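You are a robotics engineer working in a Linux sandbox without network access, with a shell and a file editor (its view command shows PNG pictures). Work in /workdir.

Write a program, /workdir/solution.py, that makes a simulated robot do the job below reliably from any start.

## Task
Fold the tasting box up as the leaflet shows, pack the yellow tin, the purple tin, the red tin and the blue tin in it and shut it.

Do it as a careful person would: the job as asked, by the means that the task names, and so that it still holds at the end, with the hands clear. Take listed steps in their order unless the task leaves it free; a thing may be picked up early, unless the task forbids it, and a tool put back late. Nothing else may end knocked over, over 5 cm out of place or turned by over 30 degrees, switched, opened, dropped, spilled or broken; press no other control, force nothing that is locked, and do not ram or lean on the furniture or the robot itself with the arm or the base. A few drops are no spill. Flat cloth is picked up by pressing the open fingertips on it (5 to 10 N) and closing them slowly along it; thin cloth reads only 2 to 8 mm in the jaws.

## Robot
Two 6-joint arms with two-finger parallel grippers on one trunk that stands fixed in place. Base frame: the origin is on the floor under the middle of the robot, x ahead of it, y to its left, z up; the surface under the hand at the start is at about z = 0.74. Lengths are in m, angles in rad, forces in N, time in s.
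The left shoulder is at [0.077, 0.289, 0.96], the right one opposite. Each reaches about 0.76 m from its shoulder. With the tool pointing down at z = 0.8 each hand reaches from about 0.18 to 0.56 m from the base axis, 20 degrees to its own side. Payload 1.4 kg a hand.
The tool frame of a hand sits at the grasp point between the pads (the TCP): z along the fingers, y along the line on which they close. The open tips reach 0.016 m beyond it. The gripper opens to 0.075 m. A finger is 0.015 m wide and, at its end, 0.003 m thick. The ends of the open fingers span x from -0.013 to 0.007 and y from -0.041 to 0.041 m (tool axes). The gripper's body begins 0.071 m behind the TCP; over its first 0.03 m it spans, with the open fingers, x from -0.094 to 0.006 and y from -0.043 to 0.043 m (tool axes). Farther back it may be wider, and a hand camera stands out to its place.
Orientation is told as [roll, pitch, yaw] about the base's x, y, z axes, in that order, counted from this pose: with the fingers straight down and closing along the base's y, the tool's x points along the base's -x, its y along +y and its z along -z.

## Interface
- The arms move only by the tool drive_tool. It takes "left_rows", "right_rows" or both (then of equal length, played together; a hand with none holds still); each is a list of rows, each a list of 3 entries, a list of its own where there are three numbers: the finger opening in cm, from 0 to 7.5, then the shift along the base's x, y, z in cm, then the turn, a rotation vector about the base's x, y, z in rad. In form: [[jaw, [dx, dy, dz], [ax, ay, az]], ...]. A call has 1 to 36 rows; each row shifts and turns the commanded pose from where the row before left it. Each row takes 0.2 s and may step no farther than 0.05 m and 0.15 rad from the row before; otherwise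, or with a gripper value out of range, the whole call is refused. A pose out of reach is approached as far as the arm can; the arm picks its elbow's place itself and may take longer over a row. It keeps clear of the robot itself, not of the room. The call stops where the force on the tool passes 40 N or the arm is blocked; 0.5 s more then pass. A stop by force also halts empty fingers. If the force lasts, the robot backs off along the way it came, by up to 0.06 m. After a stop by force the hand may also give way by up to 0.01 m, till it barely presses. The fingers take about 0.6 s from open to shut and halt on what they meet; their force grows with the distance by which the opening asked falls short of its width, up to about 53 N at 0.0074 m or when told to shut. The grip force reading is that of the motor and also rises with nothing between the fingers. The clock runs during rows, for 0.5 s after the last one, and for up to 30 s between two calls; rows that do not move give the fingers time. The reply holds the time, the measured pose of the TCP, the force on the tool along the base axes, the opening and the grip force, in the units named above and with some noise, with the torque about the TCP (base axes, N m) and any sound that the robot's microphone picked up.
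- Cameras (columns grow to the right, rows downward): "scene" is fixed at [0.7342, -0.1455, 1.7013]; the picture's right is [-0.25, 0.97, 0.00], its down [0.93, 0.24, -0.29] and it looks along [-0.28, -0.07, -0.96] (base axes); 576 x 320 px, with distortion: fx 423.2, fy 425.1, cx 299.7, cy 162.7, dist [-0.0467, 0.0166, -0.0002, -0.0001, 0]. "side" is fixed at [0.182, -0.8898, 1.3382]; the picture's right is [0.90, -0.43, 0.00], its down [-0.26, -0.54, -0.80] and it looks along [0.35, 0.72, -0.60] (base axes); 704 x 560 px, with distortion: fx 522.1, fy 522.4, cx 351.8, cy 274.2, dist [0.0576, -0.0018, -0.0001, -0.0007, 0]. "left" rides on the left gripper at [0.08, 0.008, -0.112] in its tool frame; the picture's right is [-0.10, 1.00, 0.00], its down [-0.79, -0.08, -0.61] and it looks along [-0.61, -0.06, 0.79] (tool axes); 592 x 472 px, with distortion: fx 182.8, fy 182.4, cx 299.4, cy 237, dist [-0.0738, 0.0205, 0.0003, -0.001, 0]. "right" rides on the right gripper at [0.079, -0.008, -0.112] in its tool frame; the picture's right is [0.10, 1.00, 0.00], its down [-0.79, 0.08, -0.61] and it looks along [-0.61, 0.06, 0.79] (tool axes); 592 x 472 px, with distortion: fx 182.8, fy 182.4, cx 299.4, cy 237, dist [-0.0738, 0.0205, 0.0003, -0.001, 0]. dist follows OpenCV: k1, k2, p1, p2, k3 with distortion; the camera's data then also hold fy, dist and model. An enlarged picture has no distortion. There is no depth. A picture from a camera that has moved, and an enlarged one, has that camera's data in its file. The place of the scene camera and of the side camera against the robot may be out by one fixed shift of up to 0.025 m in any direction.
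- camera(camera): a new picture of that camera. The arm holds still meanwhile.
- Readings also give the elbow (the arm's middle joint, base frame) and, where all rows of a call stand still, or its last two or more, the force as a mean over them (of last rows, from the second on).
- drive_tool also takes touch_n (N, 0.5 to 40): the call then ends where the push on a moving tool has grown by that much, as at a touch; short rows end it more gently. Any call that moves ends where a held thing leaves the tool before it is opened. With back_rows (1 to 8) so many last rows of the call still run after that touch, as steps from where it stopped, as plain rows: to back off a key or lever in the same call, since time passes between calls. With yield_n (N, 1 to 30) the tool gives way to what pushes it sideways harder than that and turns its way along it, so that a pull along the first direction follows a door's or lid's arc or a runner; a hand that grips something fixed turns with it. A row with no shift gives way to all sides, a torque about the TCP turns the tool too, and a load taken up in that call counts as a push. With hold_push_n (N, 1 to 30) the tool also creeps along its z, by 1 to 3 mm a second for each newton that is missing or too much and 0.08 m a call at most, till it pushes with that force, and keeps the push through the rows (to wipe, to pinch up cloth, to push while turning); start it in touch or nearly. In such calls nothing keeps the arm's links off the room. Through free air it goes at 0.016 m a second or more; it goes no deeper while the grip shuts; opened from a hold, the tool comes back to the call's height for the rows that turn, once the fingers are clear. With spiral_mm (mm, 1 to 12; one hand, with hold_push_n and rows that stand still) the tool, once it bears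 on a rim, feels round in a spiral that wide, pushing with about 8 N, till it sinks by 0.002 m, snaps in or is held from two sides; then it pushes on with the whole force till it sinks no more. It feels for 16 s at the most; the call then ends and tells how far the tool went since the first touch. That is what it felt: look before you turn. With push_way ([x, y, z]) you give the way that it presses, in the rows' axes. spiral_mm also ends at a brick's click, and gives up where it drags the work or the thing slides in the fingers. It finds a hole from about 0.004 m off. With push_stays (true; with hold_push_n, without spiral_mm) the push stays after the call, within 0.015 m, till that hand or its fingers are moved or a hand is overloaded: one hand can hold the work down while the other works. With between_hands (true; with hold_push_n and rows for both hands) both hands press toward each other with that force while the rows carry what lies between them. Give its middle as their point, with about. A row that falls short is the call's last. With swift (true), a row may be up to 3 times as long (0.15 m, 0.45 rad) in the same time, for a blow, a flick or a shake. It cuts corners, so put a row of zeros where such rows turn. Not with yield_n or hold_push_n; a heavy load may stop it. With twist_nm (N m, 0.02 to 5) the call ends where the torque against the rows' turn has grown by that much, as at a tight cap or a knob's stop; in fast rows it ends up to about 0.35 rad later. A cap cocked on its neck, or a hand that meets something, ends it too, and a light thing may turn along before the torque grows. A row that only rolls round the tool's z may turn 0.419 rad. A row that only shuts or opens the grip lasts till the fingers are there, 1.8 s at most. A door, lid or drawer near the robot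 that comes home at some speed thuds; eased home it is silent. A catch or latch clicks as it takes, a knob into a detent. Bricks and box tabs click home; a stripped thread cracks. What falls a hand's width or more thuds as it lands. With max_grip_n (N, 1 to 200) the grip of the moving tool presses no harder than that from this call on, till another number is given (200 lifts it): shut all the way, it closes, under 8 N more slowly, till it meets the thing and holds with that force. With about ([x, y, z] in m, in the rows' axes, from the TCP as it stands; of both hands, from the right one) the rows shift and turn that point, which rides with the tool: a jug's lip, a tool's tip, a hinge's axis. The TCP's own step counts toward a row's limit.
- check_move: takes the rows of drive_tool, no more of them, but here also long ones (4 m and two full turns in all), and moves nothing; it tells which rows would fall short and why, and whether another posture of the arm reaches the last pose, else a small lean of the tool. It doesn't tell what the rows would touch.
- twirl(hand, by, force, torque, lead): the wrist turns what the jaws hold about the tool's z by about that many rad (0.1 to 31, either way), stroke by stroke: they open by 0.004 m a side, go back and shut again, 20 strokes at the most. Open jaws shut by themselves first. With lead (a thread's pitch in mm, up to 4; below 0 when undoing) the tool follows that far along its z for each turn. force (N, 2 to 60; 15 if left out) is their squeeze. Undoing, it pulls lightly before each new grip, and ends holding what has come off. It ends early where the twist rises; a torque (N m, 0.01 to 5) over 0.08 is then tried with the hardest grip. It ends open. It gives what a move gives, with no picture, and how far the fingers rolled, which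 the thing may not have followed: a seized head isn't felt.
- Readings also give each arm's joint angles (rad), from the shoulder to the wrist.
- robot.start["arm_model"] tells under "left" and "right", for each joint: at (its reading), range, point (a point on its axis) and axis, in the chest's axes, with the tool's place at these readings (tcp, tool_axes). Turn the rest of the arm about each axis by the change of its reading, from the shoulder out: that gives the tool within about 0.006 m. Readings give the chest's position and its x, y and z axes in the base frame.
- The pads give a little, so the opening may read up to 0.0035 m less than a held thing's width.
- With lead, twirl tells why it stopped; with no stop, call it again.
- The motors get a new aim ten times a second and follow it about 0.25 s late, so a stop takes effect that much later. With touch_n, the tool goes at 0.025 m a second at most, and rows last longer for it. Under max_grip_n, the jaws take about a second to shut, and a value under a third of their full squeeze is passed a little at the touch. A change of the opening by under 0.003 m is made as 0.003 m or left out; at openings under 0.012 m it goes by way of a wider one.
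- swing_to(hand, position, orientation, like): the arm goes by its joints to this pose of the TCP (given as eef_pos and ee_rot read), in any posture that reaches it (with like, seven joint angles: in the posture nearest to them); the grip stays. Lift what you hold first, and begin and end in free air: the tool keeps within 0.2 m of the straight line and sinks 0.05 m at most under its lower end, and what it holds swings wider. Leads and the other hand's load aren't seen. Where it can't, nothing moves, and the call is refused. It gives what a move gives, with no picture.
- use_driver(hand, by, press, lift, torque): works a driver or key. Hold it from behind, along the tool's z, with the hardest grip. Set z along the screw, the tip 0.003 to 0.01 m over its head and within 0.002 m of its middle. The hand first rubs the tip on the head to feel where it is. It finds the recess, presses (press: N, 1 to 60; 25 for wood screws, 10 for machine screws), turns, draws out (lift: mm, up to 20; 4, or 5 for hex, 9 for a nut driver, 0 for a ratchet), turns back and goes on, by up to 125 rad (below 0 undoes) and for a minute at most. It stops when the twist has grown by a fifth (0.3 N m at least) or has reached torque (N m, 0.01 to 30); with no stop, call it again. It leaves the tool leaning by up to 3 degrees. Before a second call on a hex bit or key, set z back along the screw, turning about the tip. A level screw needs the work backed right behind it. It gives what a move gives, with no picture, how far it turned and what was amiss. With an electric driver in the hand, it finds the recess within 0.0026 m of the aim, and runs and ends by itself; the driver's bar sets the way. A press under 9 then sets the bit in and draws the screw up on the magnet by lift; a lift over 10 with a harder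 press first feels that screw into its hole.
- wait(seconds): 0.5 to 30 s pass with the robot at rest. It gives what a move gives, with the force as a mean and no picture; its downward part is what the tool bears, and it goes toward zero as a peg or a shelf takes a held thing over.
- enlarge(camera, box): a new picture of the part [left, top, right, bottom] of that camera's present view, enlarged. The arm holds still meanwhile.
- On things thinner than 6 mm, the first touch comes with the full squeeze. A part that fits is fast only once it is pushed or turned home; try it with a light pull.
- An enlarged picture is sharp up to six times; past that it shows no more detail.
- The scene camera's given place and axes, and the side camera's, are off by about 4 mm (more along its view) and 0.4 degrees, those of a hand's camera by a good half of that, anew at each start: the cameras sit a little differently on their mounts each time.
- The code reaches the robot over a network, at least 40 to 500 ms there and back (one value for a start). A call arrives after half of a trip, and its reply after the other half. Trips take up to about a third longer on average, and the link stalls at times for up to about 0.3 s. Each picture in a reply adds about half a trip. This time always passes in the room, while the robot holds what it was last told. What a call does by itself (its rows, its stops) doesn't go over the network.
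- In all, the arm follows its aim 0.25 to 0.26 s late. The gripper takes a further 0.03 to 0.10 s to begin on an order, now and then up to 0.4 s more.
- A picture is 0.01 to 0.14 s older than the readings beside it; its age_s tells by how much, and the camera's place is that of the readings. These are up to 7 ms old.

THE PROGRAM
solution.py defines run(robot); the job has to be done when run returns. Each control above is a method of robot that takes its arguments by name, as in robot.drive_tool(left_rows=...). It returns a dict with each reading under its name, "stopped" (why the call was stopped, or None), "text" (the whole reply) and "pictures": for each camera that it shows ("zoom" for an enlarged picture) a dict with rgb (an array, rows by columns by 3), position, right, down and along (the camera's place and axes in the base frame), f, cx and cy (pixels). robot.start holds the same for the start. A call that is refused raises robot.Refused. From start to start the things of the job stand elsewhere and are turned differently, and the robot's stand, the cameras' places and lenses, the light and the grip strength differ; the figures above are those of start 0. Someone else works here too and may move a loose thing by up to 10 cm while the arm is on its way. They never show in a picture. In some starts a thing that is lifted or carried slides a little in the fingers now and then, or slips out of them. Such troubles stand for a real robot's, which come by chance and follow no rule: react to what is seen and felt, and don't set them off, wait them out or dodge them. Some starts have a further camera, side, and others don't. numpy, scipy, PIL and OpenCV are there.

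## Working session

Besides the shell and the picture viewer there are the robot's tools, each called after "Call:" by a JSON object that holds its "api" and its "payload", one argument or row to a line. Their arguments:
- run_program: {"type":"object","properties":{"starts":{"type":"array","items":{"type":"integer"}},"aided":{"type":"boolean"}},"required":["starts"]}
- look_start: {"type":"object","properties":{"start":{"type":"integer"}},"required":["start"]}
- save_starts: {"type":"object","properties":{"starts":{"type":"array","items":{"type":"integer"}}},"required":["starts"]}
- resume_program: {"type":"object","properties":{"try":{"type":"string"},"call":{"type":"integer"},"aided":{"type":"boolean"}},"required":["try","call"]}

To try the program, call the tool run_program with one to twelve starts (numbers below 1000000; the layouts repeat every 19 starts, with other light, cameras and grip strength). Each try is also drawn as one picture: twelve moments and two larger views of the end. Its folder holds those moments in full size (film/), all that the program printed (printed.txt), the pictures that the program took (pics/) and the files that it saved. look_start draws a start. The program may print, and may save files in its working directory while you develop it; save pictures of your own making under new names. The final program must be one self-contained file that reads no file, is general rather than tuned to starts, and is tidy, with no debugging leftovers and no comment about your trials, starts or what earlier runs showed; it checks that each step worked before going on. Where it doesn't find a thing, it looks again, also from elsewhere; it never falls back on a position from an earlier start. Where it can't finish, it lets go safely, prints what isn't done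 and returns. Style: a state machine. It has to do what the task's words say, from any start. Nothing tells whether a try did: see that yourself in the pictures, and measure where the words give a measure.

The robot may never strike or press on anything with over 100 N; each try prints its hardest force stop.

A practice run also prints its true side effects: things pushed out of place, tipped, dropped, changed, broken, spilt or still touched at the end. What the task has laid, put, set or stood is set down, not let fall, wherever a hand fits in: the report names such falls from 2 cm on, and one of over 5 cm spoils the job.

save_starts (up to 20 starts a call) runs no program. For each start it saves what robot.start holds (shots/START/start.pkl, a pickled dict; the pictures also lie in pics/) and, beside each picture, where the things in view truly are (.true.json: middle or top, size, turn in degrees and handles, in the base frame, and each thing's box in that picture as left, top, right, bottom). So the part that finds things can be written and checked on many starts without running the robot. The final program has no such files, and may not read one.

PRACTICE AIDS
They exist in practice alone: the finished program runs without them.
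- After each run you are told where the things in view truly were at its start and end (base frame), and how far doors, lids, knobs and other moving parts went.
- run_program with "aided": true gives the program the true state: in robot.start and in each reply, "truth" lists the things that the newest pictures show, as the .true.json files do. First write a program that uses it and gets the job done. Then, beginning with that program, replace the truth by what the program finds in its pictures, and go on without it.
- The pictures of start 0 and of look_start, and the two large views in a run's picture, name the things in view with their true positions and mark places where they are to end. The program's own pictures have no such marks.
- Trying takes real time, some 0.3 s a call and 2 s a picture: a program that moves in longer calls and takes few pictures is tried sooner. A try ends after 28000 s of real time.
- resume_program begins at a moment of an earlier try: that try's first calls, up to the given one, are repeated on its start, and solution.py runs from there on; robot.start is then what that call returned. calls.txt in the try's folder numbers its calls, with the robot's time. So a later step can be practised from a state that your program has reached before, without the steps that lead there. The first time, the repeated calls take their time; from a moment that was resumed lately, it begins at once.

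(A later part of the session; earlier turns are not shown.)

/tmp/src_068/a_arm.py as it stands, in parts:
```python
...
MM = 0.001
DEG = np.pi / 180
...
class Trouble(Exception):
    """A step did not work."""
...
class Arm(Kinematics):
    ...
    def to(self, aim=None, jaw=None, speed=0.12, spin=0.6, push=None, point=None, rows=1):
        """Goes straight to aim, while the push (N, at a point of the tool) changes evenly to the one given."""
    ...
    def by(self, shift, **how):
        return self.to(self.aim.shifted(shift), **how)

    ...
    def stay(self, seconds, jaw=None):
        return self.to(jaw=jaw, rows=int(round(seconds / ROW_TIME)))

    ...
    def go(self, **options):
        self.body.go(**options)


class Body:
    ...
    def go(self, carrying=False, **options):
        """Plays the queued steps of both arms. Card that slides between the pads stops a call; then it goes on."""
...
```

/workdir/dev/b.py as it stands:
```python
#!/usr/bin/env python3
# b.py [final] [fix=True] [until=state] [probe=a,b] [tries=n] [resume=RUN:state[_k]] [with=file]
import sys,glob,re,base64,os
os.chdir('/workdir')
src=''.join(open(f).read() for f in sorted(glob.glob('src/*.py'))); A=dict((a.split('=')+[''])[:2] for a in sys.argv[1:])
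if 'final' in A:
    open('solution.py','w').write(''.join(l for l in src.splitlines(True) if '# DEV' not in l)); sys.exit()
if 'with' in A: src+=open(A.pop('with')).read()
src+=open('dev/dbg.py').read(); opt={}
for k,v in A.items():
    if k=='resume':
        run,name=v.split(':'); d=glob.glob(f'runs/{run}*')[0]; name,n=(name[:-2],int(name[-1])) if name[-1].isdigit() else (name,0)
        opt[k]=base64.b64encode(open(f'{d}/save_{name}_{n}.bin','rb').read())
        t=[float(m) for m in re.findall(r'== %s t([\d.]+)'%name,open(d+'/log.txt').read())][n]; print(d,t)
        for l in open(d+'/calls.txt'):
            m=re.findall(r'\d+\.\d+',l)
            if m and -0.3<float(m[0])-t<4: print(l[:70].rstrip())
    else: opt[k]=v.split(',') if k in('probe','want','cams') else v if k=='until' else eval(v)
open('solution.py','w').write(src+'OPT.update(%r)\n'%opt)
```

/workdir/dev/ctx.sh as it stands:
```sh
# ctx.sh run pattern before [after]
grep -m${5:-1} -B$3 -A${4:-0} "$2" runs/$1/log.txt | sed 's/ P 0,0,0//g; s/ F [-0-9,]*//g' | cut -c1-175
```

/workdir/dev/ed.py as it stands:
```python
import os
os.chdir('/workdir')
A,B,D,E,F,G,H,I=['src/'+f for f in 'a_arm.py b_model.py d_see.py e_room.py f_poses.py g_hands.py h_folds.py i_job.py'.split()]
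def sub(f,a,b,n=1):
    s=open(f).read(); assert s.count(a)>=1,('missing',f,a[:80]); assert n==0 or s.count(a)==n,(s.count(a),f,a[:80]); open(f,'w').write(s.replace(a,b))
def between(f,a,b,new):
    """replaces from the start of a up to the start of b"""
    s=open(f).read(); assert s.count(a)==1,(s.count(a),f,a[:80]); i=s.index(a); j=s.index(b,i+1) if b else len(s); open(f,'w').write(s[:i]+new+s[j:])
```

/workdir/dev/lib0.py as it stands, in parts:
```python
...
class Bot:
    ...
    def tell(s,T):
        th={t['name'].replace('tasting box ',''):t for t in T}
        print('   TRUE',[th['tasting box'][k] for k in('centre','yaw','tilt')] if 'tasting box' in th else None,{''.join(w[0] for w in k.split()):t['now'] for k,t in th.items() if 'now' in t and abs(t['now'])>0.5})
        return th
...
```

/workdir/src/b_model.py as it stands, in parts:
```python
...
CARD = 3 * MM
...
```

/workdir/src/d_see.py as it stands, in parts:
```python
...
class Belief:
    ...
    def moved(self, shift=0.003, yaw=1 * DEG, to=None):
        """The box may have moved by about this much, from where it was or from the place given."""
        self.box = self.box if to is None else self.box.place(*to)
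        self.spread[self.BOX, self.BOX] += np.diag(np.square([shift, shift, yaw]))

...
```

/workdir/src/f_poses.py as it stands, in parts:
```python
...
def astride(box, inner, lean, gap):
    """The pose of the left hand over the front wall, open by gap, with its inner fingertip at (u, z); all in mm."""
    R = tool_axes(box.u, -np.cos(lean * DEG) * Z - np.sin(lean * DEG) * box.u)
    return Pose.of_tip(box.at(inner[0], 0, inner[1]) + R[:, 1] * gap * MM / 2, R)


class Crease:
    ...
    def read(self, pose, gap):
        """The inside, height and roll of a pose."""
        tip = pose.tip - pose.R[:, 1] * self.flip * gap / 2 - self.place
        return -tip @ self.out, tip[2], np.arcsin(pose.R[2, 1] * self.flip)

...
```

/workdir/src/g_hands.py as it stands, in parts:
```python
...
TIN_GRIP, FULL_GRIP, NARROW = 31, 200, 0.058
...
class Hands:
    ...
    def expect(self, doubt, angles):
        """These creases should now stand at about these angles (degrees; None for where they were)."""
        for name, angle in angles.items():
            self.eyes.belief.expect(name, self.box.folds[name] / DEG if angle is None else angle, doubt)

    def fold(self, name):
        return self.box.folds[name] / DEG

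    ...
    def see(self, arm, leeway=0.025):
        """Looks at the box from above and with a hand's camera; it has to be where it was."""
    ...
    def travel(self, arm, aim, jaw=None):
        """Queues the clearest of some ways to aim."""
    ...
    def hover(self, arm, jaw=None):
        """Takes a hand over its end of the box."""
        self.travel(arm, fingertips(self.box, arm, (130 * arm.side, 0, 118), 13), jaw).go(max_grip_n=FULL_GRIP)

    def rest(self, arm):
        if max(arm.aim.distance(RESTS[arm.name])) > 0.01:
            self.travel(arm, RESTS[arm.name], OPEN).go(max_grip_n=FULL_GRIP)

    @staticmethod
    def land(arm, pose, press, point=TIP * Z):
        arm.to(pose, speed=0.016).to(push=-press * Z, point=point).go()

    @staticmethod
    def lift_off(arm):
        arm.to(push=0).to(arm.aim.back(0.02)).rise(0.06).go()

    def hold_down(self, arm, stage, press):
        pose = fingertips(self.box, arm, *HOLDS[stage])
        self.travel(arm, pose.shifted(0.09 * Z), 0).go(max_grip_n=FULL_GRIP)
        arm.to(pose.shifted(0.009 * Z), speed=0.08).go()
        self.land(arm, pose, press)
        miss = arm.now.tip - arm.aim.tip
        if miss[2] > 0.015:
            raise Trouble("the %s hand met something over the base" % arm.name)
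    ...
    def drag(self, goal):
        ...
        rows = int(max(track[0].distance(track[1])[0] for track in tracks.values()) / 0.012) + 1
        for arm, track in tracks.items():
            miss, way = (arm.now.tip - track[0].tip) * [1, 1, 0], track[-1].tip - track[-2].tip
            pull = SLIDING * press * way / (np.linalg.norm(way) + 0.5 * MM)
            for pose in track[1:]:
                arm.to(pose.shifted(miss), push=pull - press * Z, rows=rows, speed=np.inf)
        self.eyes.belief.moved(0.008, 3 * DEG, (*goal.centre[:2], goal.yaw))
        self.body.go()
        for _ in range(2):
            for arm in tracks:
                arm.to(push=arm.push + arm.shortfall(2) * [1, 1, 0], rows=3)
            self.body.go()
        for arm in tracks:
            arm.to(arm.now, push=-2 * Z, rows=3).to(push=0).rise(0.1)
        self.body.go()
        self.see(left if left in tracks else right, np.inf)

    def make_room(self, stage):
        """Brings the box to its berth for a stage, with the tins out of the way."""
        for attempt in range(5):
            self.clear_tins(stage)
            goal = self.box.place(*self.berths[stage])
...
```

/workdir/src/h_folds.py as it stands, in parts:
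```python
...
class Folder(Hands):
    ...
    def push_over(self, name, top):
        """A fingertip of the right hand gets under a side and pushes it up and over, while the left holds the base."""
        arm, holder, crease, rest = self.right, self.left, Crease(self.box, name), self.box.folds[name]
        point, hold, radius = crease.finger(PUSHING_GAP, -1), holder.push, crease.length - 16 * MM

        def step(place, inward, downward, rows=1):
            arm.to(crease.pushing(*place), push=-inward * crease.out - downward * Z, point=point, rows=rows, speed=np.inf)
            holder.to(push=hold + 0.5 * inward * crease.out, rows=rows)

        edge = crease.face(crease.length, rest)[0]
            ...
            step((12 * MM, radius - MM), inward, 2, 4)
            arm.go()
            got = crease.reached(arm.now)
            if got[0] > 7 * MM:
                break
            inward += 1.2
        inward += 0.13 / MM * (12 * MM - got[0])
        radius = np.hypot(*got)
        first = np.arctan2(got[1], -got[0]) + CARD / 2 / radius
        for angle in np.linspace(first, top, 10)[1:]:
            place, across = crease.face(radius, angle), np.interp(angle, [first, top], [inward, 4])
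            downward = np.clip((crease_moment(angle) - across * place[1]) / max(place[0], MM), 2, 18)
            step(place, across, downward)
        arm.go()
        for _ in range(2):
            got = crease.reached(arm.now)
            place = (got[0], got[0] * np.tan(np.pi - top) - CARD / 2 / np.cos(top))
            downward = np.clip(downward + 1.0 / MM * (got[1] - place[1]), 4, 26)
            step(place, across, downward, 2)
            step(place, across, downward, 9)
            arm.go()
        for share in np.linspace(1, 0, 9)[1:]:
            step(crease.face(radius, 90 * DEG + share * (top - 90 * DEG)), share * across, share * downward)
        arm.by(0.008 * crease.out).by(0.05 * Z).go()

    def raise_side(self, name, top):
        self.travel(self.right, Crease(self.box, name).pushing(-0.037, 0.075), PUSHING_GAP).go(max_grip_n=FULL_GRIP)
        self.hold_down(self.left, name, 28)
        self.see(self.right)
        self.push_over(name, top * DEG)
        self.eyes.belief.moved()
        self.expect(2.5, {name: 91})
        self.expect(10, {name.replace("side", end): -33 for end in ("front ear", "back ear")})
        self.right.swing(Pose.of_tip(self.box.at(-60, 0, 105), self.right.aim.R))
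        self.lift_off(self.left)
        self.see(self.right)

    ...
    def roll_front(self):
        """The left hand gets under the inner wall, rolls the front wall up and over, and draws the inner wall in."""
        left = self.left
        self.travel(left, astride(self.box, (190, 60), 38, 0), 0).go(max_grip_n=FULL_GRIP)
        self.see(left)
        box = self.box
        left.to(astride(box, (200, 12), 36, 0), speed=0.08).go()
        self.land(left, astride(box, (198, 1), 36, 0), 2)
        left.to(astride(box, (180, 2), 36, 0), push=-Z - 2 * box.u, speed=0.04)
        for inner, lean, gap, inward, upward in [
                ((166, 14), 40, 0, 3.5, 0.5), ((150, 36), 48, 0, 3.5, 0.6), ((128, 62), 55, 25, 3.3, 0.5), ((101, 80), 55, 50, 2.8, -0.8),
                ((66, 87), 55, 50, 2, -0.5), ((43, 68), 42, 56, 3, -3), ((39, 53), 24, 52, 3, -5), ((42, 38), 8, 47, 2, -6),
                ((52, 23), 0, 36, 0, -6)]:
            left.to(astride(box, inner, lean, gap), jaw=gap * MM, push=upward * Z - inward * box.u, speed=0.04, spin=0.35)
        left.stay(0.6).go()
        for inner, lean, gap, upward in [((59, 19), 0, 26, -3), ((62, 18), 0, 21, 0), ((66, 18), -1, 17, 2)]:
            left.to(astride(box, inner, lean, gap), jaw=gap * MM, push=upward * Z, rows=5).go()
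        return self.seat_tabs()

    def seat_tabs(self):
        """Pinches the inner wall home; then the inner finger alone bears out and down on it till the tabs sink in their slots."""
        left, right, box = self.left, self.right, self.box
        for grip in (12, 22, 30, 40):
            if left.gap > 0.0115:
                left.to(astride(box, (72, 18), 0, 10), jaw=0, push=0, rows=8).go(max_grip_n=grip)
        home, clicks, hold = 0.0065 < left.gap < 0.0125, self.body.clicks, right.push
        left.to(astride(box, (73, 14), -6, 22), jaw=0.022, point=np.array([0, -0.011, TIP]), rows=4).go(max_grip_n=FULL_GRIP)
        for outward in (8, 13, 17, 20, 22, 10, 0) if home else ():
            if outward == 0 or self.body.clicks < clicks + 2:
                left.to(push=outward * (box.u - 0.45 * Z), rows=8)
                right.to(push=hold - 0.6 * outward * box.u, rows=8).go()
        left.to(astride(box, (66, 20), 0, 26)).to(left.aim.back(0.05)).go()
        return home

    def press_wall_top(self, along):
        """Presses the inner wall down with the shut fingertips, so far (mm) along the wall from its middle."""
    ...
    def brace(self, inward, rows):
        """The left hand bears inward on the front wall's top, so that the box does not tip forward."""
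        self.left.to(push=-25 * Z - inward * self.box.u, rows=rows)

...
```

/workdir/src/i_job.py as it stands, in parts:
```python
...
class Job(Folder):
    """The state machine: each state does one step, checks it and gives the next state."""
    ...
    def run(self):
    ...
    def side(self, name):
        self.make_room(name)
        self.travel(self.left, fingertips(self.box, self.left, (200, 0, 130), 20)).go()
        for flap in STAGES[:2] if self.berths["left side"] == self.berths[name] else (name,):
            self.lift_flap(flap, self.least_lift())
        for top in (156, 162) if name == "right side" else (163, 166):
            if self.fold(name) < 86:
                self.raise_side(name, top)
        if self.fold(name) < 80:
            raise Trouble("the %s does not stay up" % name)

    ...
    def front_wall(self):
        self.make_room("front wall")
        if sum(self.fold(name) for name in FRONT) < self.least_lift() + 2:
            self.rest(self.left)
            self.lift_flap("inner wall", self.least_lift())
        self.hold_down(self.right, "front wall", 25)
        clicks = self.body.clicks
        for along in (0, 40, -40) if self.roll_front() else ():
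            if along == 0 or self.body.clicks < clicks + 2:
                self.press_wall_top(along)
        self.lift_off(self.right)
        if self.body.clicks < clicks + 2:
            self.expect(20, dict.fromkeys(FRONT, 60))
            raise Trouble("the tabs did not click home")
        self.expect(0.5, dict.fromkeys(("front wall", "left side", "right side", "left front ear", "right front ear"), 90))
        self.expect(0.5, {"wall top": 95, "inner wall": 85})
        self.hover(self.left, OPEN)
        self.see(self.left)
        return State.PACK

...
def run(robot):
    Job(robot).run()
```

```bash
cd /workdir && cat > /tmp/e2.py <<'EOF'
exec(open('/workdir/dev/ed.py').read())
sub(H,'''        """A fingertip of the right hand gets under a side and pushes it up and over, while the left holds the base."""''',
'''        """A right fingertip gets under a side and pushes it over, while the left hand holds the base; gives the angle reached."""''')
sub(H,'''        first = np.arctan2(got[1], -got[0]) + CARD / 2 / radius
''','''        first = reached = crease.angle(got)
''')
sub(H,'''            place, across = crease.face(radius, angle), np.interp(angle, [first, top], [inward, 4])
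''','''            place, across = crease.face(radius, angle), np.interp(angle, [first, top], [inward, 4.4])
''')
sub(H,'''        for _ in range(2):
            got = crease.reached(arm.now)
            place = (got[0], got[0] * np.tan(np.pi - top) - CARD / 2 / np.cos(top))
            downward = np.clip(downward + 1.0 / MM * (got[1] - place[1]), 4, 26)
            step(place, across, downward, 2)
            step(place, across, downward, 9)
            arm.go()
''','''        for _ in range(2):
            got = crease.reached(arm.now)
            if np.hypot(*got) < 0.02:
                break
            across += 0.13 / MM * max(0, place[0] - got[0])
            place = (got[0], got[0] * np.tan(np.pi - top) - CARD / 2 / np.cos(top))
            downward = np.clip(downward + 1.0 / MM * (got[1] - place[1]), 4, 26)
            across = max(across, 0.22 * downward)
            step(place, across, downward, 2)
            step(place, across, downward, 9)
            arm.go()
            reached = max(reached, *map(crease.angle, (got, crease.reached(arm.now))))
''')
sub(H,'''        arm.by(0.008 * crease.out).by(0.05 * Z).go()
''','''        arm.by(0.008 * crease.out).by(0.05 * Z).go()
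        return reached
''')
sub(H,'''        self.push_over(name, top * DEG)
        self.eyes.belief.moved()
        self.expect(2.5, {name: 91})
''','''        short = top - self.push_over(name, top * DEG) / DEG
        self.eyes.belief.moved()
        self.expect(2.5 + 0.1 * abs(short), {name: max(self.fold(name), 90 - 0.627 * np.clip(short, -3, 30))})
''')
sub(F,'''    @staticmethod
    def face(radius, angle):''','''    @staticmethod
    def angle(place):
        """The flap's angle when its outer face goes through a point (inside, over); 0 if that is too near the crease to tell."""
        radius = np.hypot(*place)
        return np.arctan2(place[1], -place[0]) % (2 * np.pi) + CARD / 2 / radius if radius > 0.02 else 0.0

    @staticmethod
    def face(radius, angle):''')
sub(I,'''            if self.fold(name) < 86:
                self.raise_side(name, top)
        if self.fold(name) < 80:''','''            if self.fold(name) < 85:
                self.raise_side(name, top)
        if self.fold(name) < max(80, 84 - 2 * self.failures[self.state]):''')
sub(H,'''        left.stay(0.6).go()
        for inner, lean, gap, upward in [((59, 19), 0, 26, -3), ((62, 18), 0, 21, 0), ((66, 18), -1, 17, 2)]:
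            left.to(astride(box, inner, lean, gap), jaw=gap * MM, push=upward * Z, rows=5).go()
        return self.seat_tabs()

''','''        left.stay(0.6).go()
        self.body.clicks = 0

    def straddle_front(self):
        """The left hand comes down astride a front wall that is rolled in but not locked."""
        left = self.left
        self.travel(left, astride(self.box, (46, 85), 0, 48), 0.048).go(max_grip_n=FULL_GRIP)
        self.see(left)
        left.to(astride(self.box, (46, 70), 0, 48)).to(astride(self.box, (46, 21), 0, 48), speed=0.05).go()

''')
sub(H,'''        for grip in (12, 22, 30, 40):
            if left.gap > 0.0115:
                left.to(astride(box, (72, 18), 0, 10), jaw=0, push=0, rows=8).go(max_grip_n=grip)
        home, clicks, hold = 0.0065 < left.gap < 0.0125, self.body.clicks, right.push
''','''        for inner, lean, gap, upward in [((59, 19), 0, 26, -3), ((62, 18), 0, 21, 0), ((66, 18), -1, 17, 2)]:
            left.to(astride(box, inner, lean, gap), jaw=gap * MM, push=upward * Z, rows=5).go()
        for grip in (12, 22, 30, 40, 50):
            if left.gap > 0.0095:
                left.to(astride(box, (72, 18), 0, 10), jaw=0, push=0, rows=8).go(max_grip_n=grip)
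        home, hold = 0.0065 < left.gap < 0.0125, right.push
''')
sub(H,'''        for outward in (8, 13, 17, 20, 22, 10, 0) if home else ():
            if outward == 0 or self.body.clicks < clicks + 2:''','''        for outward in (8, 13, 17, 20, 22, 24, 10, 0) if home else ():
            if outward == 0 or self.body.clicks < 2:''')
sub(I,'''        clicks = self.body.clicks
        for along in (0, 40, -40) if self.roll_front() else ():
            if along == 0 or self.body.clicks < clicks + 2:
                self.press_wall_top(along)
        self.lift_off(self.right)
        if self.body.clicks < clicks + 2:
''','''        if self.fold("front wall") < 80:
            self.roll_front()
        else:
            self.straddle_front()
        for along in (0, 40, -40) if self.seat_tabs() else ():
            if along == 0 or self.body.clicks < 2:
                self.press_wall_top(along)
        self.lift_off(self.right)
        if self.body.clicks < 2:
''')
EOF
python3 /tmp/e2.py; grep -n "clicks" src/*.py | cut -c1-170; grep -m1 "== seat_tabs" -B14 -A3 runs/070_start47/log.txt | sed 's/ F [-0-9,]*//g' | cut -c1-150;  grep -m1 "TROUBLE" -A22 runs/070_start47/log.txt | grep -v "hold_down\|let_go" | sed 's/ F [-0-9,]*//g' | cut -c1-150
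```

```text
src/a_arm.py:371:        self.robot, self.reading, self.clicks = robot, robot.start, 0
src/a_arm.py:397:        self.clicks += sum(sounds.count("click") for sounds in re.findall(r"heard: (.*)", self.reading["text"]))
src/h_folds.py:195:        self.body.clicks = 0
src/h_folds.py:215:            if outward == 0 or self.body.clicks < 2:
src/i_job.py:141:            if along == 0 or self.body.clicks < 2:
src/i_job.py:144:        if self.body.clicks < 2:
 449 lift_flap R g74.9/0 at 155,11,58 P 0,0,0 off 0,1,1
 452 lift_flap R g74.9/0 at 45,12,79 P 0,0,0 off -0,2,-2
  look62 zr q0.79 0.354 -0.074 87 err -11 -1 -1 iw=13~3/8 ls=86~0/91
 456 hold_down R g0.0/41 at -29,15,91 P 0,0,0 off 1,0,-2
 458 hold_down R g0.0/41 at -29,14,14 P 0,0,0 off 1,-1,2
 460 land<hold_down R g0.0/41 at -30,17,1 P 0,0,-25 off -0,2,-2
 462 roll_front L g0.0/34 at 189,4,62 P 0,0,0 off -1,4,2 R g0.0/41 at -30,18,1 P 0,0,-25 off 0,1,-2
  look64 zl q0.81 0.352 -0.075 88 err -13 -2 -0 iw=12~1/8 ls=86~0/91
 464 roll_front L g0.0/34 at 197,2,16 P 0,0,0 off -3,2,4
 466 land<roll_front L g0.0/33 at 198,3,0 P 0,0,-2 off 0,3,-1
 475 roll_front L g35.7/0 at 63,1,24 P 0,0,-6 off -7,1,1
 477 roll_front L g25.9/1 at 68,2,22 P 0,0,-3 off -4,2,3
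 478 roll_front L g22.0/10 at 69,2,22 P 0,0,0 off -3,2,4
 480 roll_front L g21.3/27 at 71,2,22 P 0,0,2 off -4,2,4
== seat_tabs t480.0
 482 seat_tabs L g21.3/12 at 71,0,21 P 0,0,0 off -6,0,3
 485 seat_tabs L g19.9/18 at 72,1,22 P 0,0,0 off -5,1,4
 487 seat_tabs L g19.2/27 at 72,1,22 P 0,0,0 off -5,1,4
TROUBLE front_wall t495 ['front_wall']: the tabs did not click home
  look66 s q0.94 0.353 -0.076 87 err -12 -0 -1 fw=52~5/52 wt=53~9/55 iw=45~8/46
  look67 zlr q0.86 0.352 -0.079 87 err -13 -3 -1 fw=51~5/52 wt=60~7/55 iw=55~6/46
== front_wall t504.6 cpu 53
 520 roll_front L g0.0/41 at 193,2,62 P 0,0,0 off 3,2,2 R g0.0/34 at -29,17,3 P 0,0,-25 off 0,2,-0
  look70 zl q0.90 0.354 -0.078 87 err -11 -2 -1 fw=51~2/52 wt=58~4/55 iw=41~4/46
 525 roll_front L g0.0/41 at 198,3,16 P 0,0,0 off -2,3,4
 526 land<roll_front L g0.0/41 at 198,3,2 P 0,0,-2 off 0,3,1
 536 roll_front L g36.4/1 at 69,2,13 P 0,0,-6 off -1,2,-10
 538 roll_front L g25.9/1 at 72,2,13 P 0,0,-3 off 0,2,-6
 539 roll_front L g21.3/2 at 74,3,13 P 0,0,0 off 2,3,-5
 541 roll_front L g17.5/7 at 75,3,14 P 0,0,2 off 1,3,-4
== seat_tabs t541.1
 543 seat_tabs L g14.3/7 at 77,2,13 P 0,0,0 off 0,2,-5
 546 seat_tabs L g8.8/23 at 80,2,14 P 0,0,0 off 3,2,-4
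 547 seat_tabs L g21.7/0 at 83,1,19 P 0,0,0 off -0,1,3
```

```bash
cd /workdir && cat > /tmp/e3.py <<'EOF'
exec(open('/workdir/dev/ed.py').read())
sub(H,'''        left.stay(0.6).go()
        self.body.clicks = 0
''','''        left.stay(0.6).go()
''')
sub(H,'''        self.see(left)
        box = self.box
        left.to(astride(box, (200, 12)''','''        self.see(left)
        box, self.body.clicks = self.box, 0
        left.to(astride(box, (200, 12)''')
sub(H,'''[((59, 19), 0, 26, -3), ((62, 18), 0, 21, 0), ((66, 18), -1, 17, 2)]''','''[((59, 18), 0, 26, -3), ((62, 16), 0, 21, 0), ((66, 15), -1, 17, 2)]''')
sub(H,'''left.to(astride(box, (72, 18), 0, 10), jaw=0''','''left.to(astride(box, (72, 15), 0, 10), jaw=0''')
EOF
python3 /tmp/e3.py; python3 dev/dry.py 5 | cut -c1-150; python3 dev/b.py tries=3 resume=070_start40:front_wall_1 until=lid want=fw,wt,iw
```

```text
--- 5
{'front wall': [0.365, -0.085, 86.0], 'lid': [0.392, 0.1, 82.0]} 0.87
The box is folded, packed and shut.
END DONE t695 real 32 cpu 32 looks 55
   carries 5 drags 1
runs/070_start40 564.8
268 564.8 s drive_tool
269 564.9 s camera
270 566.3 s enlarge
271 566.4 s camera
272 566.6 s camera
```

Call:
{"api": "resume_program", "payload": {
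  "try": "070_start40",
  "call": 272,
  "aided": true
}}

```text
start 40: the program ran to its end; ended at 742 s after 84 calls; force stops 0; side effects: none; picture: runs/071_start40/film.png
truly, at the start (base frame, m): tasting box middle [0.26, -0.112, 0.741], turned 168.0 degrees; tin middle [0.197, 0.199, 0.756], turned 34.0 degrees; tasting box inside top [0.259, -0.114, 0.743], turned 168.0 degrees; tin middle [0.385, 0.148, 0.756], turned 64.0 degrees; tin middle [0.493, 0.133, 0.756], turned -61.0 degrees; tin middle [0.192, 0.298, 0.756], turned -169.0 degrees; tasting box front wall middle [0.282, -0.008, 0.741], turned to -0.0 degrees (shut 90.0, open 0.0); tasting box wall top middle [0.288, 0.02, 0.741], turned to -0.0 degrees (shut 90.0, open 0.0); tasting box inner wall middle [0.294, 0.047, 0.741], turned to -0.0 degrees (shut 90.0, open 0.0); tasting box right front ear middle [0.178, 0.015, 0.741], turned to -0.0 degrees (shut 90.0, open 0.0); tasting box right side middle [0.155, -0.09, 0.741], turned to -0.0 degrees (shut 90.0, open 0.0); tasting box left front ear middle [0.386, -0.03, 0.741], turned to -0.0 degrees (shut 90.0, open 0.0); tasting box left side middle [0.364, -0.135, 0.741], turned to -0.0 degrees (shut 90.0, open 0.0); tasting box back wall middle [0.237, -0.217, 0.741], turned to -0.0 degrees (shut 90.0, open 0.0); tasting box right back ear middle [0.133, -0.194, 0.741], turned to 0.0 degrees (shut 90.0, open 0.0); tasting box left back ear middle [0.341, -0.239, 0.741], turned to 0.0 degrees (shut 90.0, open 0.0)
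truly, at the end (base frame, m): tasting box middle [0.323, -0.094, 0.741], turned 174.0 degrees; tin middle [0.35, -0.129, 0.759], turned -136.0 degrees; tasting box inside top [0.322, -0.096, 0.743], turned 174.0 degrees; tin middle [0.286, -0.121, 0.759], turned 97.0 degrees; tin middle [0.357, -0.069, 0.759], turned -101.0 degrees; tin middle [0.292, -0.063, 0.759], turned 173.0 degrees; tasting box wall top middle [0.331, -0.016, 0.791], turned to 93.5 degrees (shut 90.0, open 0.0); tasting box inner wall middle [0.331, -0.02, 0.766], turned to 85.7 degrees (shut 90.0, open 0.0); tasting box front wall middle [0.331, -0.013, 0.767], turned to 89.5 degrees (shut 90.0, open 0.0); tasting box right side middle [0.242, -0.085, 0.767], turned to 90.0 degrees (shut 90.0, open 0.0); tasting box left side middle [0.404, -0.103, 0.767], turned to 90.0 degrees (shut 90.0, open 0.0); tasting box right front ear middle [0.279, -0.01, 0.767], turned to 89.6 degrees (shut 90.0, open 0.0); tasting box left front ear middle [0.383, -0.022, 0.767], turned to 89.6 degrees (shut 90.0, open 0.0); tasting box right back ear middle [0.261, -0.169, 0.766], turned to 83.8 degrees (shut 90.0, open 0.0); tasting box left back ear middle [0.367, -0.18, 0.767], turned to 84.2 degrees (shut 90.0, open 0.0); tasting box back wall middle [0.311, -0.2, 0.742], turned to 0.0 degrees (shut 90.0, open 0.0)
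truly, parts that move: tasting box front wall turns from 90 (shut) to 0 (open) degrees: -0 at the start, -0 to 90.5 on the way, 89.5 at the end; tasting box wall top turns from 90 (shut) to 0 (open) degrees: -0 at the start, -0.2 to 97.3 on the way, 93.5 at the end; tasting box inner wall turns from 90 (shut) to 0 (open) degrees: -0 at the start, -0 to 110.7 on the way, 85.7 at the end; tasting box right front ear turns from 90 (shut) to 0 (open) degrees: -0 at the start, -73.2 to 152.1 on the way, 89.6 at the end; tasting box right side turns from 90 (shut) to 0 (open) degrees: -0 at the start, -0 to 159.4 on the way, 90 at the end; tasting box left front ear turns from 90 (shut) to 0 (open) degrees: -0 at the start, -57.9 to 142.1 on the way, 89.6 at the end; tasting box left side turns from 90 (shut) to 0 (open) degrees: -0 at the start, -0 to 155.6 on the way, 90 at the end; tasting box back wall turns from 90 (shut) to 0 (open) degrees: -0 at the start, -0.3 to -0 on the way, 0 at the end
END LID t742 real 220 cpu 23 looks 102
```

```bash
cd /workdir && sed 's/ F [-0-9,]*//g; s/ P 0,0,0//g; s/R g0.0.* P/R P/' runs/071_start40/log.txt | grep -v "^!!" | head -32 | cut -c1-130; grep "tins" runs/071_start40/log.txt | cut -c1-140 | head -20; grep -n "== bring_lid_over\|== shut" -A0 runs/070_start38/log.txt; ls runs/070_start38/save*
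```

```text
== front_wall t564.8 cpu 1
 569 hold_down R g0.0/40 at -30,14,95 off -0,-1,2
 571 hold_down R g0.0/39 at -29,14,14 off 1,-1,2
 574 land<hold_down R P 0,0,-25 off -1,2,1
 576 straddle_front L g48.0/0 at 71,-0,88 off 1,-0,3 R P 0,0,-25 off -0,1,1
  look78 zl q0.84 0.329 -0.095 84 err 7 -0 -0 fw=89~2/90 wt=117~5/70 iw=71~6/107 rs=86~0/90 ls=86~1/90 lfe=83~1/90
 581 straddle_front L g48.0/0 at 69,-1,25 off -1,-1,4
== seat_tabs t580.9
 583 seat_tabs L g26.0/0 at 74,1,12 P 0,0,-3 off 2,1,-6
 584 seat_tabs L g21.0/0 at 73,1,13 off 1,1,-3
 586 seat_tabs L g17.0/0 at 75,1,15 P 0,0,2 off 0,1,0
 588 seat_tabs L g9.0/10 at 78,1,16 off 1,1,1
 590 seat_tabs L g22.4/1 at 76,1,18 off -8,1,3
 592 seat_tabs L g22.8/4 at 79,-0,16 P 8,0,-4 off -4,-0,1 R P -5,-0,-25 off -1,-0,1
 594 seat_tabs L g23.2/6 at 80,-0,16 P 13,0,-6 off -4,-0,0 R P -8,-0,-25 off -1,-1,1
 596 seat_tabs L g23.6/8 at 86,0,14 P 17,0,-8 off 2,0,-1 R P -10,-0,-25 off -0,-2,1
 599 seat_tabs L g23.8/9 at 86,-1,14 P 20,0,-9 off 2,-1,-1 R P -12,-0,-25 off -0,-2,1
 601 seat_tabs L g24.0/10 at 86,-1,13 P 22,0,-10 off 2,-1,-2 R P -13,-0,-25 off 0,-2,1
   * t603 heard: click, click
 603 seat_tabs L g24.4/12 at 86,-1,13 P 24,0,-11 off 2,-1,-2 R P -14,-0,-25 off 0,-3,1
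 605 seat_tabs L g22.0/0 at 83,1,16 off -1,1,0 R P 0,0,-25 off 0,-1,1
 607 seat_tabs L g22.0/0 at 80,2,66 off 1,2,-4
 609 press_wall_top L g0.0/40 at 75,-2,65 off 0,-2,5
 610 land<press_wall_top L g0.0/39 at 76,-1,55 P 0,0,-4 off 1,-1,1
 613 press_wall_top L g0.0/39 at 76,0,54 P 0,0,-23 off 1,0,-0
 615 press_wall_top L g0.0/39 at 78,2,68 off 3,2,-6
 617 lift_off<front_wall R g0.0/40 at -38,17,80 off -0,-0,-1
 619 hover<front_wall L g74.8/0 at 130,0,117 off 0,0,-1
  look80 zl q0.89 0.328 -0.094 84 err 5 0 0 
== pack t618.8 cpu 11
 628 rest<pack R g74.8/0 at -345,-7,162 off 3,-0,-2
 633 sight_tin L g74.8/0 at 273,158,53 off -1,1,2
  tins82 y -;
  tins83 y 0.199 0.201 err 2 2 z0.756 tilt 0;
  tins86 y 0.353 -0.128 err 3 1 z0.759 tilt 0;
  tins87 p 0.297 0.205 err 2 3 z0.756 tilt 0;
  tins90 p 0.292 -0.121 err 6 0 z0.759 tilt 0;
  tins91 r 0.523 0.185 err 4 7 z0.756 tilt 0;
  tins94 r 0.361 -0.066 err 4 3 z0.759 tilt 0;
  tins95 b 0.194 0.301 err 2 3 z0.756 tilt 0;
  tins96 b 0.312 0.313 err 0 2 z0.756 tilt 0;
  tins97 b 0.312 0.316 err -0 5 z0.756 tilt 0;
  tins100 b 0.300 -0.066 err 8 -3 z0.759 tilt 0;
 742 check_tins L g74.8/0 at 11,1,122 P 0,0,0 F 2,2,-0 off 1,1,2
  tins102 y 0.358 -0.131 err 8 -2 z0.759 tilt 0; p 0.293 -0.122 err 7 -1 z0.759 tilt 0; r 0.364 -0.069 err 7 0 z0.759 tilt 0; b 0.299 -0.063
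311:== shut t840.0 cpu 73
--
324:== bring_lid_over t867.6
runs/070_start38/save_back_ears_0.bin
runs/070_start38/save_bring_lid_over_0.bin
runs/070_start38/save_fold_tuck_0.bin
runs/070_start38/save_fold_wing_0.bin
runs/070_start38/save_fold_wing_1.bin
runs/070_start38/save_front_ears_0.bin
runs/070_start38/save_front_wall_0.bin
runs/070_start38/save_left_side_0.bin
runs/070_start38/save_lid_0.bin
runs/070_start38/save_pack_0.bin
runs/070_start38/save_raise_back_0.bin
runs/070_start38/save_raise_lid_0.bin
runs/070_start38/save_right_side_0.bin
runs/070_start38/save_seat_tabs_0.bin
runs/070_start38/save_shut_0.bin
runs/070_start38/save_survey_0.bin
runs/070_start38/save_tuck_0.bin
runs/070_start38/save_tuck_in_0.bin
runs/070_start38/save_wings_0.bin
```

```bash
cd /workdir && cat dev/b.py | head -20; cat > /tmp/x1.py <<'EOF'
def experiment(job):
    n=[0]; brace=Job.brace
    def b(self,*a):
        if sys._getframe(1).f_code.co_name=='bring_lid_over':
            n[0]+=1
            if n[0]==5: raise Trouble("forced")
        brace(self,*a)
    Job.brace=b
    Job.run(job)
EOF
python3 dev/b.py tries=3 resume=070_start38:shut with=/tmp/x1.py
```

```text
#!/usr/bin/env python3
# b.py [final] [fix=True] [until=state] [probe=a,b] [tries=n] [resume=RUN:state[_k]] [with=file]
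import sys,glob,re,base64,os
os.chdir('/workdir')
src=''.join(open(f).read() for f in sorted(glob.glob('src/*.py'))); A=dict((a.split('=')+[''])[:2] for a in sys.argv[1:])
if 'final' in A:
    open('solution.py','w').write(''.join(l for l in src.splitlines(True) if '# DEV' not in l)); sys.exit()
if 'with' in A: src+=open(A.pop('with')).read()
src+=open('dev/dbg.py').read(); opt={}
for k,v in A.items():
    if k=='resume':
        run,name=v.split(':'); d=glob.glob(f'runs/{run}*')[0]; name,n=(name[:-2],int(name[-1])) if name[-1].isdigit() else (name,0)
        opt[k]=base64.b64encode(open(f'{d}/save_{name}_{n}.bin','rb').read())
        t=[float(m) for m in re.findall(r'== %s t([\d.]+)'%name,open(d+'/log.txt').read())][n]; print(d,t)
        for l in open(d+'/calls.txt'):
            m=re.findall(r'\d+\.\d+',l)
            if m and -0.3<float(m[0])-t<4: print(l[:70].rstrip())
    else: opt[k]=v.split(',') if k in('probe','want','cams') else v if k=='until' else eval(v)
open('solution.py','w').write(src+'OPT.update(%r)\n'%opt)
runs/070_start38 840.0
336 840.0 s drive_tool
337 840.4 s enlarge
338 841.0 s camera
```

Call:
{"api": "resume_program", "payload": {
  "try": "070_start38",
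  "call": 338,
  "aided": true
}}

```text
start 38: the program ran to its end; ended at 1085 s after 94 calls; force stops 0; side effects: none; picture: runs/072_start38/film.png
truly, at the start (base frame, m): tasting box middle [0.345, -0.209, 0.741], turned 164.0 degrees; tin middle [0.377, 0.12, 0.756], turned 32.0 degrees; tasting box inside top [0.344, -0.211, 0.743], turned 164.0 degrees; tin middle [0.649, 0.095, 0.756], turned -152.0 degrees; tin middle [0.29, 0.169, 0.756], turned -21.0 degrees; tin middle [0.554, -0.001, 0.756], turned -179.0 degrees; tasting box right side middle [0.243, -0.179, 0.741], turned to -0.0 degrees (shut 90.0, open 0.0); tasting box right front ear middle [0.273, -0.076, 0.741], turned to -0.0 degrees (shut 90.0, open 0.0); tasting box front wall middle [0.375, -0.107, 0.741], turned to -0.0 degrees (shut 90.0, open 0.0); tasting box wall top middle [0.383, -0.079, 0.741], turned to -0.0 degrees (shut 90.0, open 0.0); tasting box inner wall middle [0.391, -0.053, 0.741], turned to -0.0 degrees (shut 90.0, open 0.0); tasting box right back ear middle [0.213, -0.281, 0.741], turned to 0.0 degrees (shut 90.0, open 0.0); tasting box back wall middle [0.315, -0.311, 0.741], turned to -0.0 degrees (shut 90.0, open 0.0); tasting box left side middle [0.447, -0.239, 0.741], turned to -0.0 degrees (shut 90.0, open 0.0); tasting box left front ear middle [0.477, -0.136, 0.741], turned to -0.0 degrees (shut 90.0, open 0.0); tasting box left back ear middle [0.417, -0.341, 0.741], turned to 0.0 degrees (shut 90.0, open 0.0)
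truly, at the end (base frame, m): tasting box middle [0.4, 0.099, 0.741], turned 173.0 degrees; tin middle [0.427, 0.064, 0.759], turned 36.0 degrees; tasting box inside top [0.399, 0.098, 0.743], turned 173.0 degrees; tin middle [0.365, 0.073, 0.759], turned -102.0 degrees; tin middle [0.435, 0.122, 0.759], turned -110.0 degrees; tin middle [0.372, 0.129, 0.759], turned 158.0 degrees; tasting box right front ear middle [0.357, 0.183, 0.767], turned to 89.6 degrees (shut 90.0, open 0.0); tasting box wall top middle [0.409, 0.177, 0.791], turned to 93.2 degrees (shut 90.0, open 0.0); tasting box front wall middle [0.409, 0.181, 0.767], turned to 89.4 degrees (shut 90.0, open 0.0); tasting box inner wall middle [0.409, 0.173, 0.766], turned to 86.0 degrees (shut 90.0, open 0.0); tasting box lid flap middle [0.408, 0.169, 0.764], turned to 84.9 degrees (shut 90.0, open 0.0); tasting box right side middle [0.319, 0.109, 0.767], turned to 89.8 degrees (shut 90.0, open 0.0); tasting box right lid wing middle [0.323, 0.104, 0.769], turned to 91.8 degrees (shut 90.0, open 0.0); tasting box left front ear middle [0.461, 0.171, 0.767], turned to 89.6 degrees (shut 90.0, open 0.0); tasting box lid middle [0.399, 0.092, 0.788], turned to 94.8 degrees (shut 90.0, open 0.0); tasting box right back ear middle [0.337, 0.028, 0.767], turned to 89.4 degrees (shut 90.0, open 0.0)
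truly, parts that move: tasting box right side turns from 90 (shut) to 0 (open) degrees: -0 at the start, -0 to 158.3 on the way, 89.8 at the end; tasting box right front ear turns from 90 (shut) to 0 (open) degrees: -0 at the start, -69.6 to 146 on the way, 89.6 at the end; tasting box front wall turns from 90 (shut) to 0 (open) degrees: -0 at the start, -0 to 90.6 on the way, 89.4 at the end; tasting box wall top turns from 90 (shut) to 0 (open) degrees: -0 at the start, -0.2 to 97.4 on the way, 93.2 at the end; tasting box inner wall turns from 90 (shut) to 0 (open) degrees: -0 at the start, -0 to 111.2 on the way, 86 at the end; tasting box right back ear turns from 90 (shut) to 0 (open) degrees: 0 at the start, -69.6 to 146.1 on the way, 89.4 at the end; tasting box back wall turns from 90 (shut) to 0 (open) degrees: -0 at the start, -0 to 90.5 on the way, 87.6 at the end; tasting box left side turns from 90 (shut) to 0 (open) degrees: -0 at the start, -0 to 157.5 on the way, 89.9 at the end
TROUBLE shut t874 ['shut', 'bring_lid_over', 'b']: forced
The box is folded, packed and shut.
END DONE t1085 real 437 cpu 33 looks 126
```

```bash
cd /workdir && sed 's/ F [-0-9,]*//g; s/ P 0,0,0//g' runs/072_start38/log.txt | sed -n '/TROUBLE/,$p' | grep "look\|==\|!!\|\*" | cut -c1-150 | head -40;  python3 dev/b.py tries=3
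```

```text
  look105 s q0.81 0.390 0.098 82 err -10 -5 -1 bw=33~8/44 l=38~9/? t=50~6/? rw=94~6/90 lw=100~7/?
  look106 zlr q0.91 0.391 0.095 82 err -9 -8 -1 bw=42~5/44 l=27~5/? t=52~5/? rw=92~5/90 lw=95~5/?
== wings t886.6 cpu 10
  look109 zl q0.76 0.389 0.094 82 err -11 -9 -1 bw=40~2/44 l=30~2/? t=51~2/? rw=86~1/? lw=87~1/?
== fold_wing t910.2
  look111 zr q0.86 0.389 0.095 82 err -11 -6 -1 bw=45~2/? l=23~2/24 lw=91~2/91
  look113 zr q0.84 0.390 0.095 82 err -10 -6 -1 bw=44~1/? l=23~1/23 t=7~1/4 lw=91~1/93
== fold_wing t934.8
  look115 zr q0.92 0.390 0.093 82 err -10 -8 -1 bw=46~2/? l=21~2/23 rw=89~2/90
  look117 zr q0.90 0.390 0.093 83 err -10 -8 -0 bw=42~2/? l=23~2/? t=3~2/4 rw=91~1/93
== tuck t961.7 cpu 25
== fold_tuck t971.0
  look119 zr q0.85 0.390 0.093 82 err -10 -8 -1 
  look121 zr q0.83 0.389 0.094 82 err -11 -7 -1 bw=41~2/? l=23~2/? t=51~1/52
== shut t995.8 cpu 27
== raise_back t995.8
== bring_lid_over t1023.0
== tuck_in t1037.5
  look123 zl q0.81 0.391 0.097 82 err -9 -5 -1 bw=89~1/90 l=64~2/62 t=49~1/43 rbe=84~1/90 lbe=84~1/90
  look125 zl q0.87 0.389 0.094 83 err -11 -5 -0 bw=87~1/? l=91~1/95 t=69~1/85
END DONE t1085 real 437 cpu 33 looks 126
```

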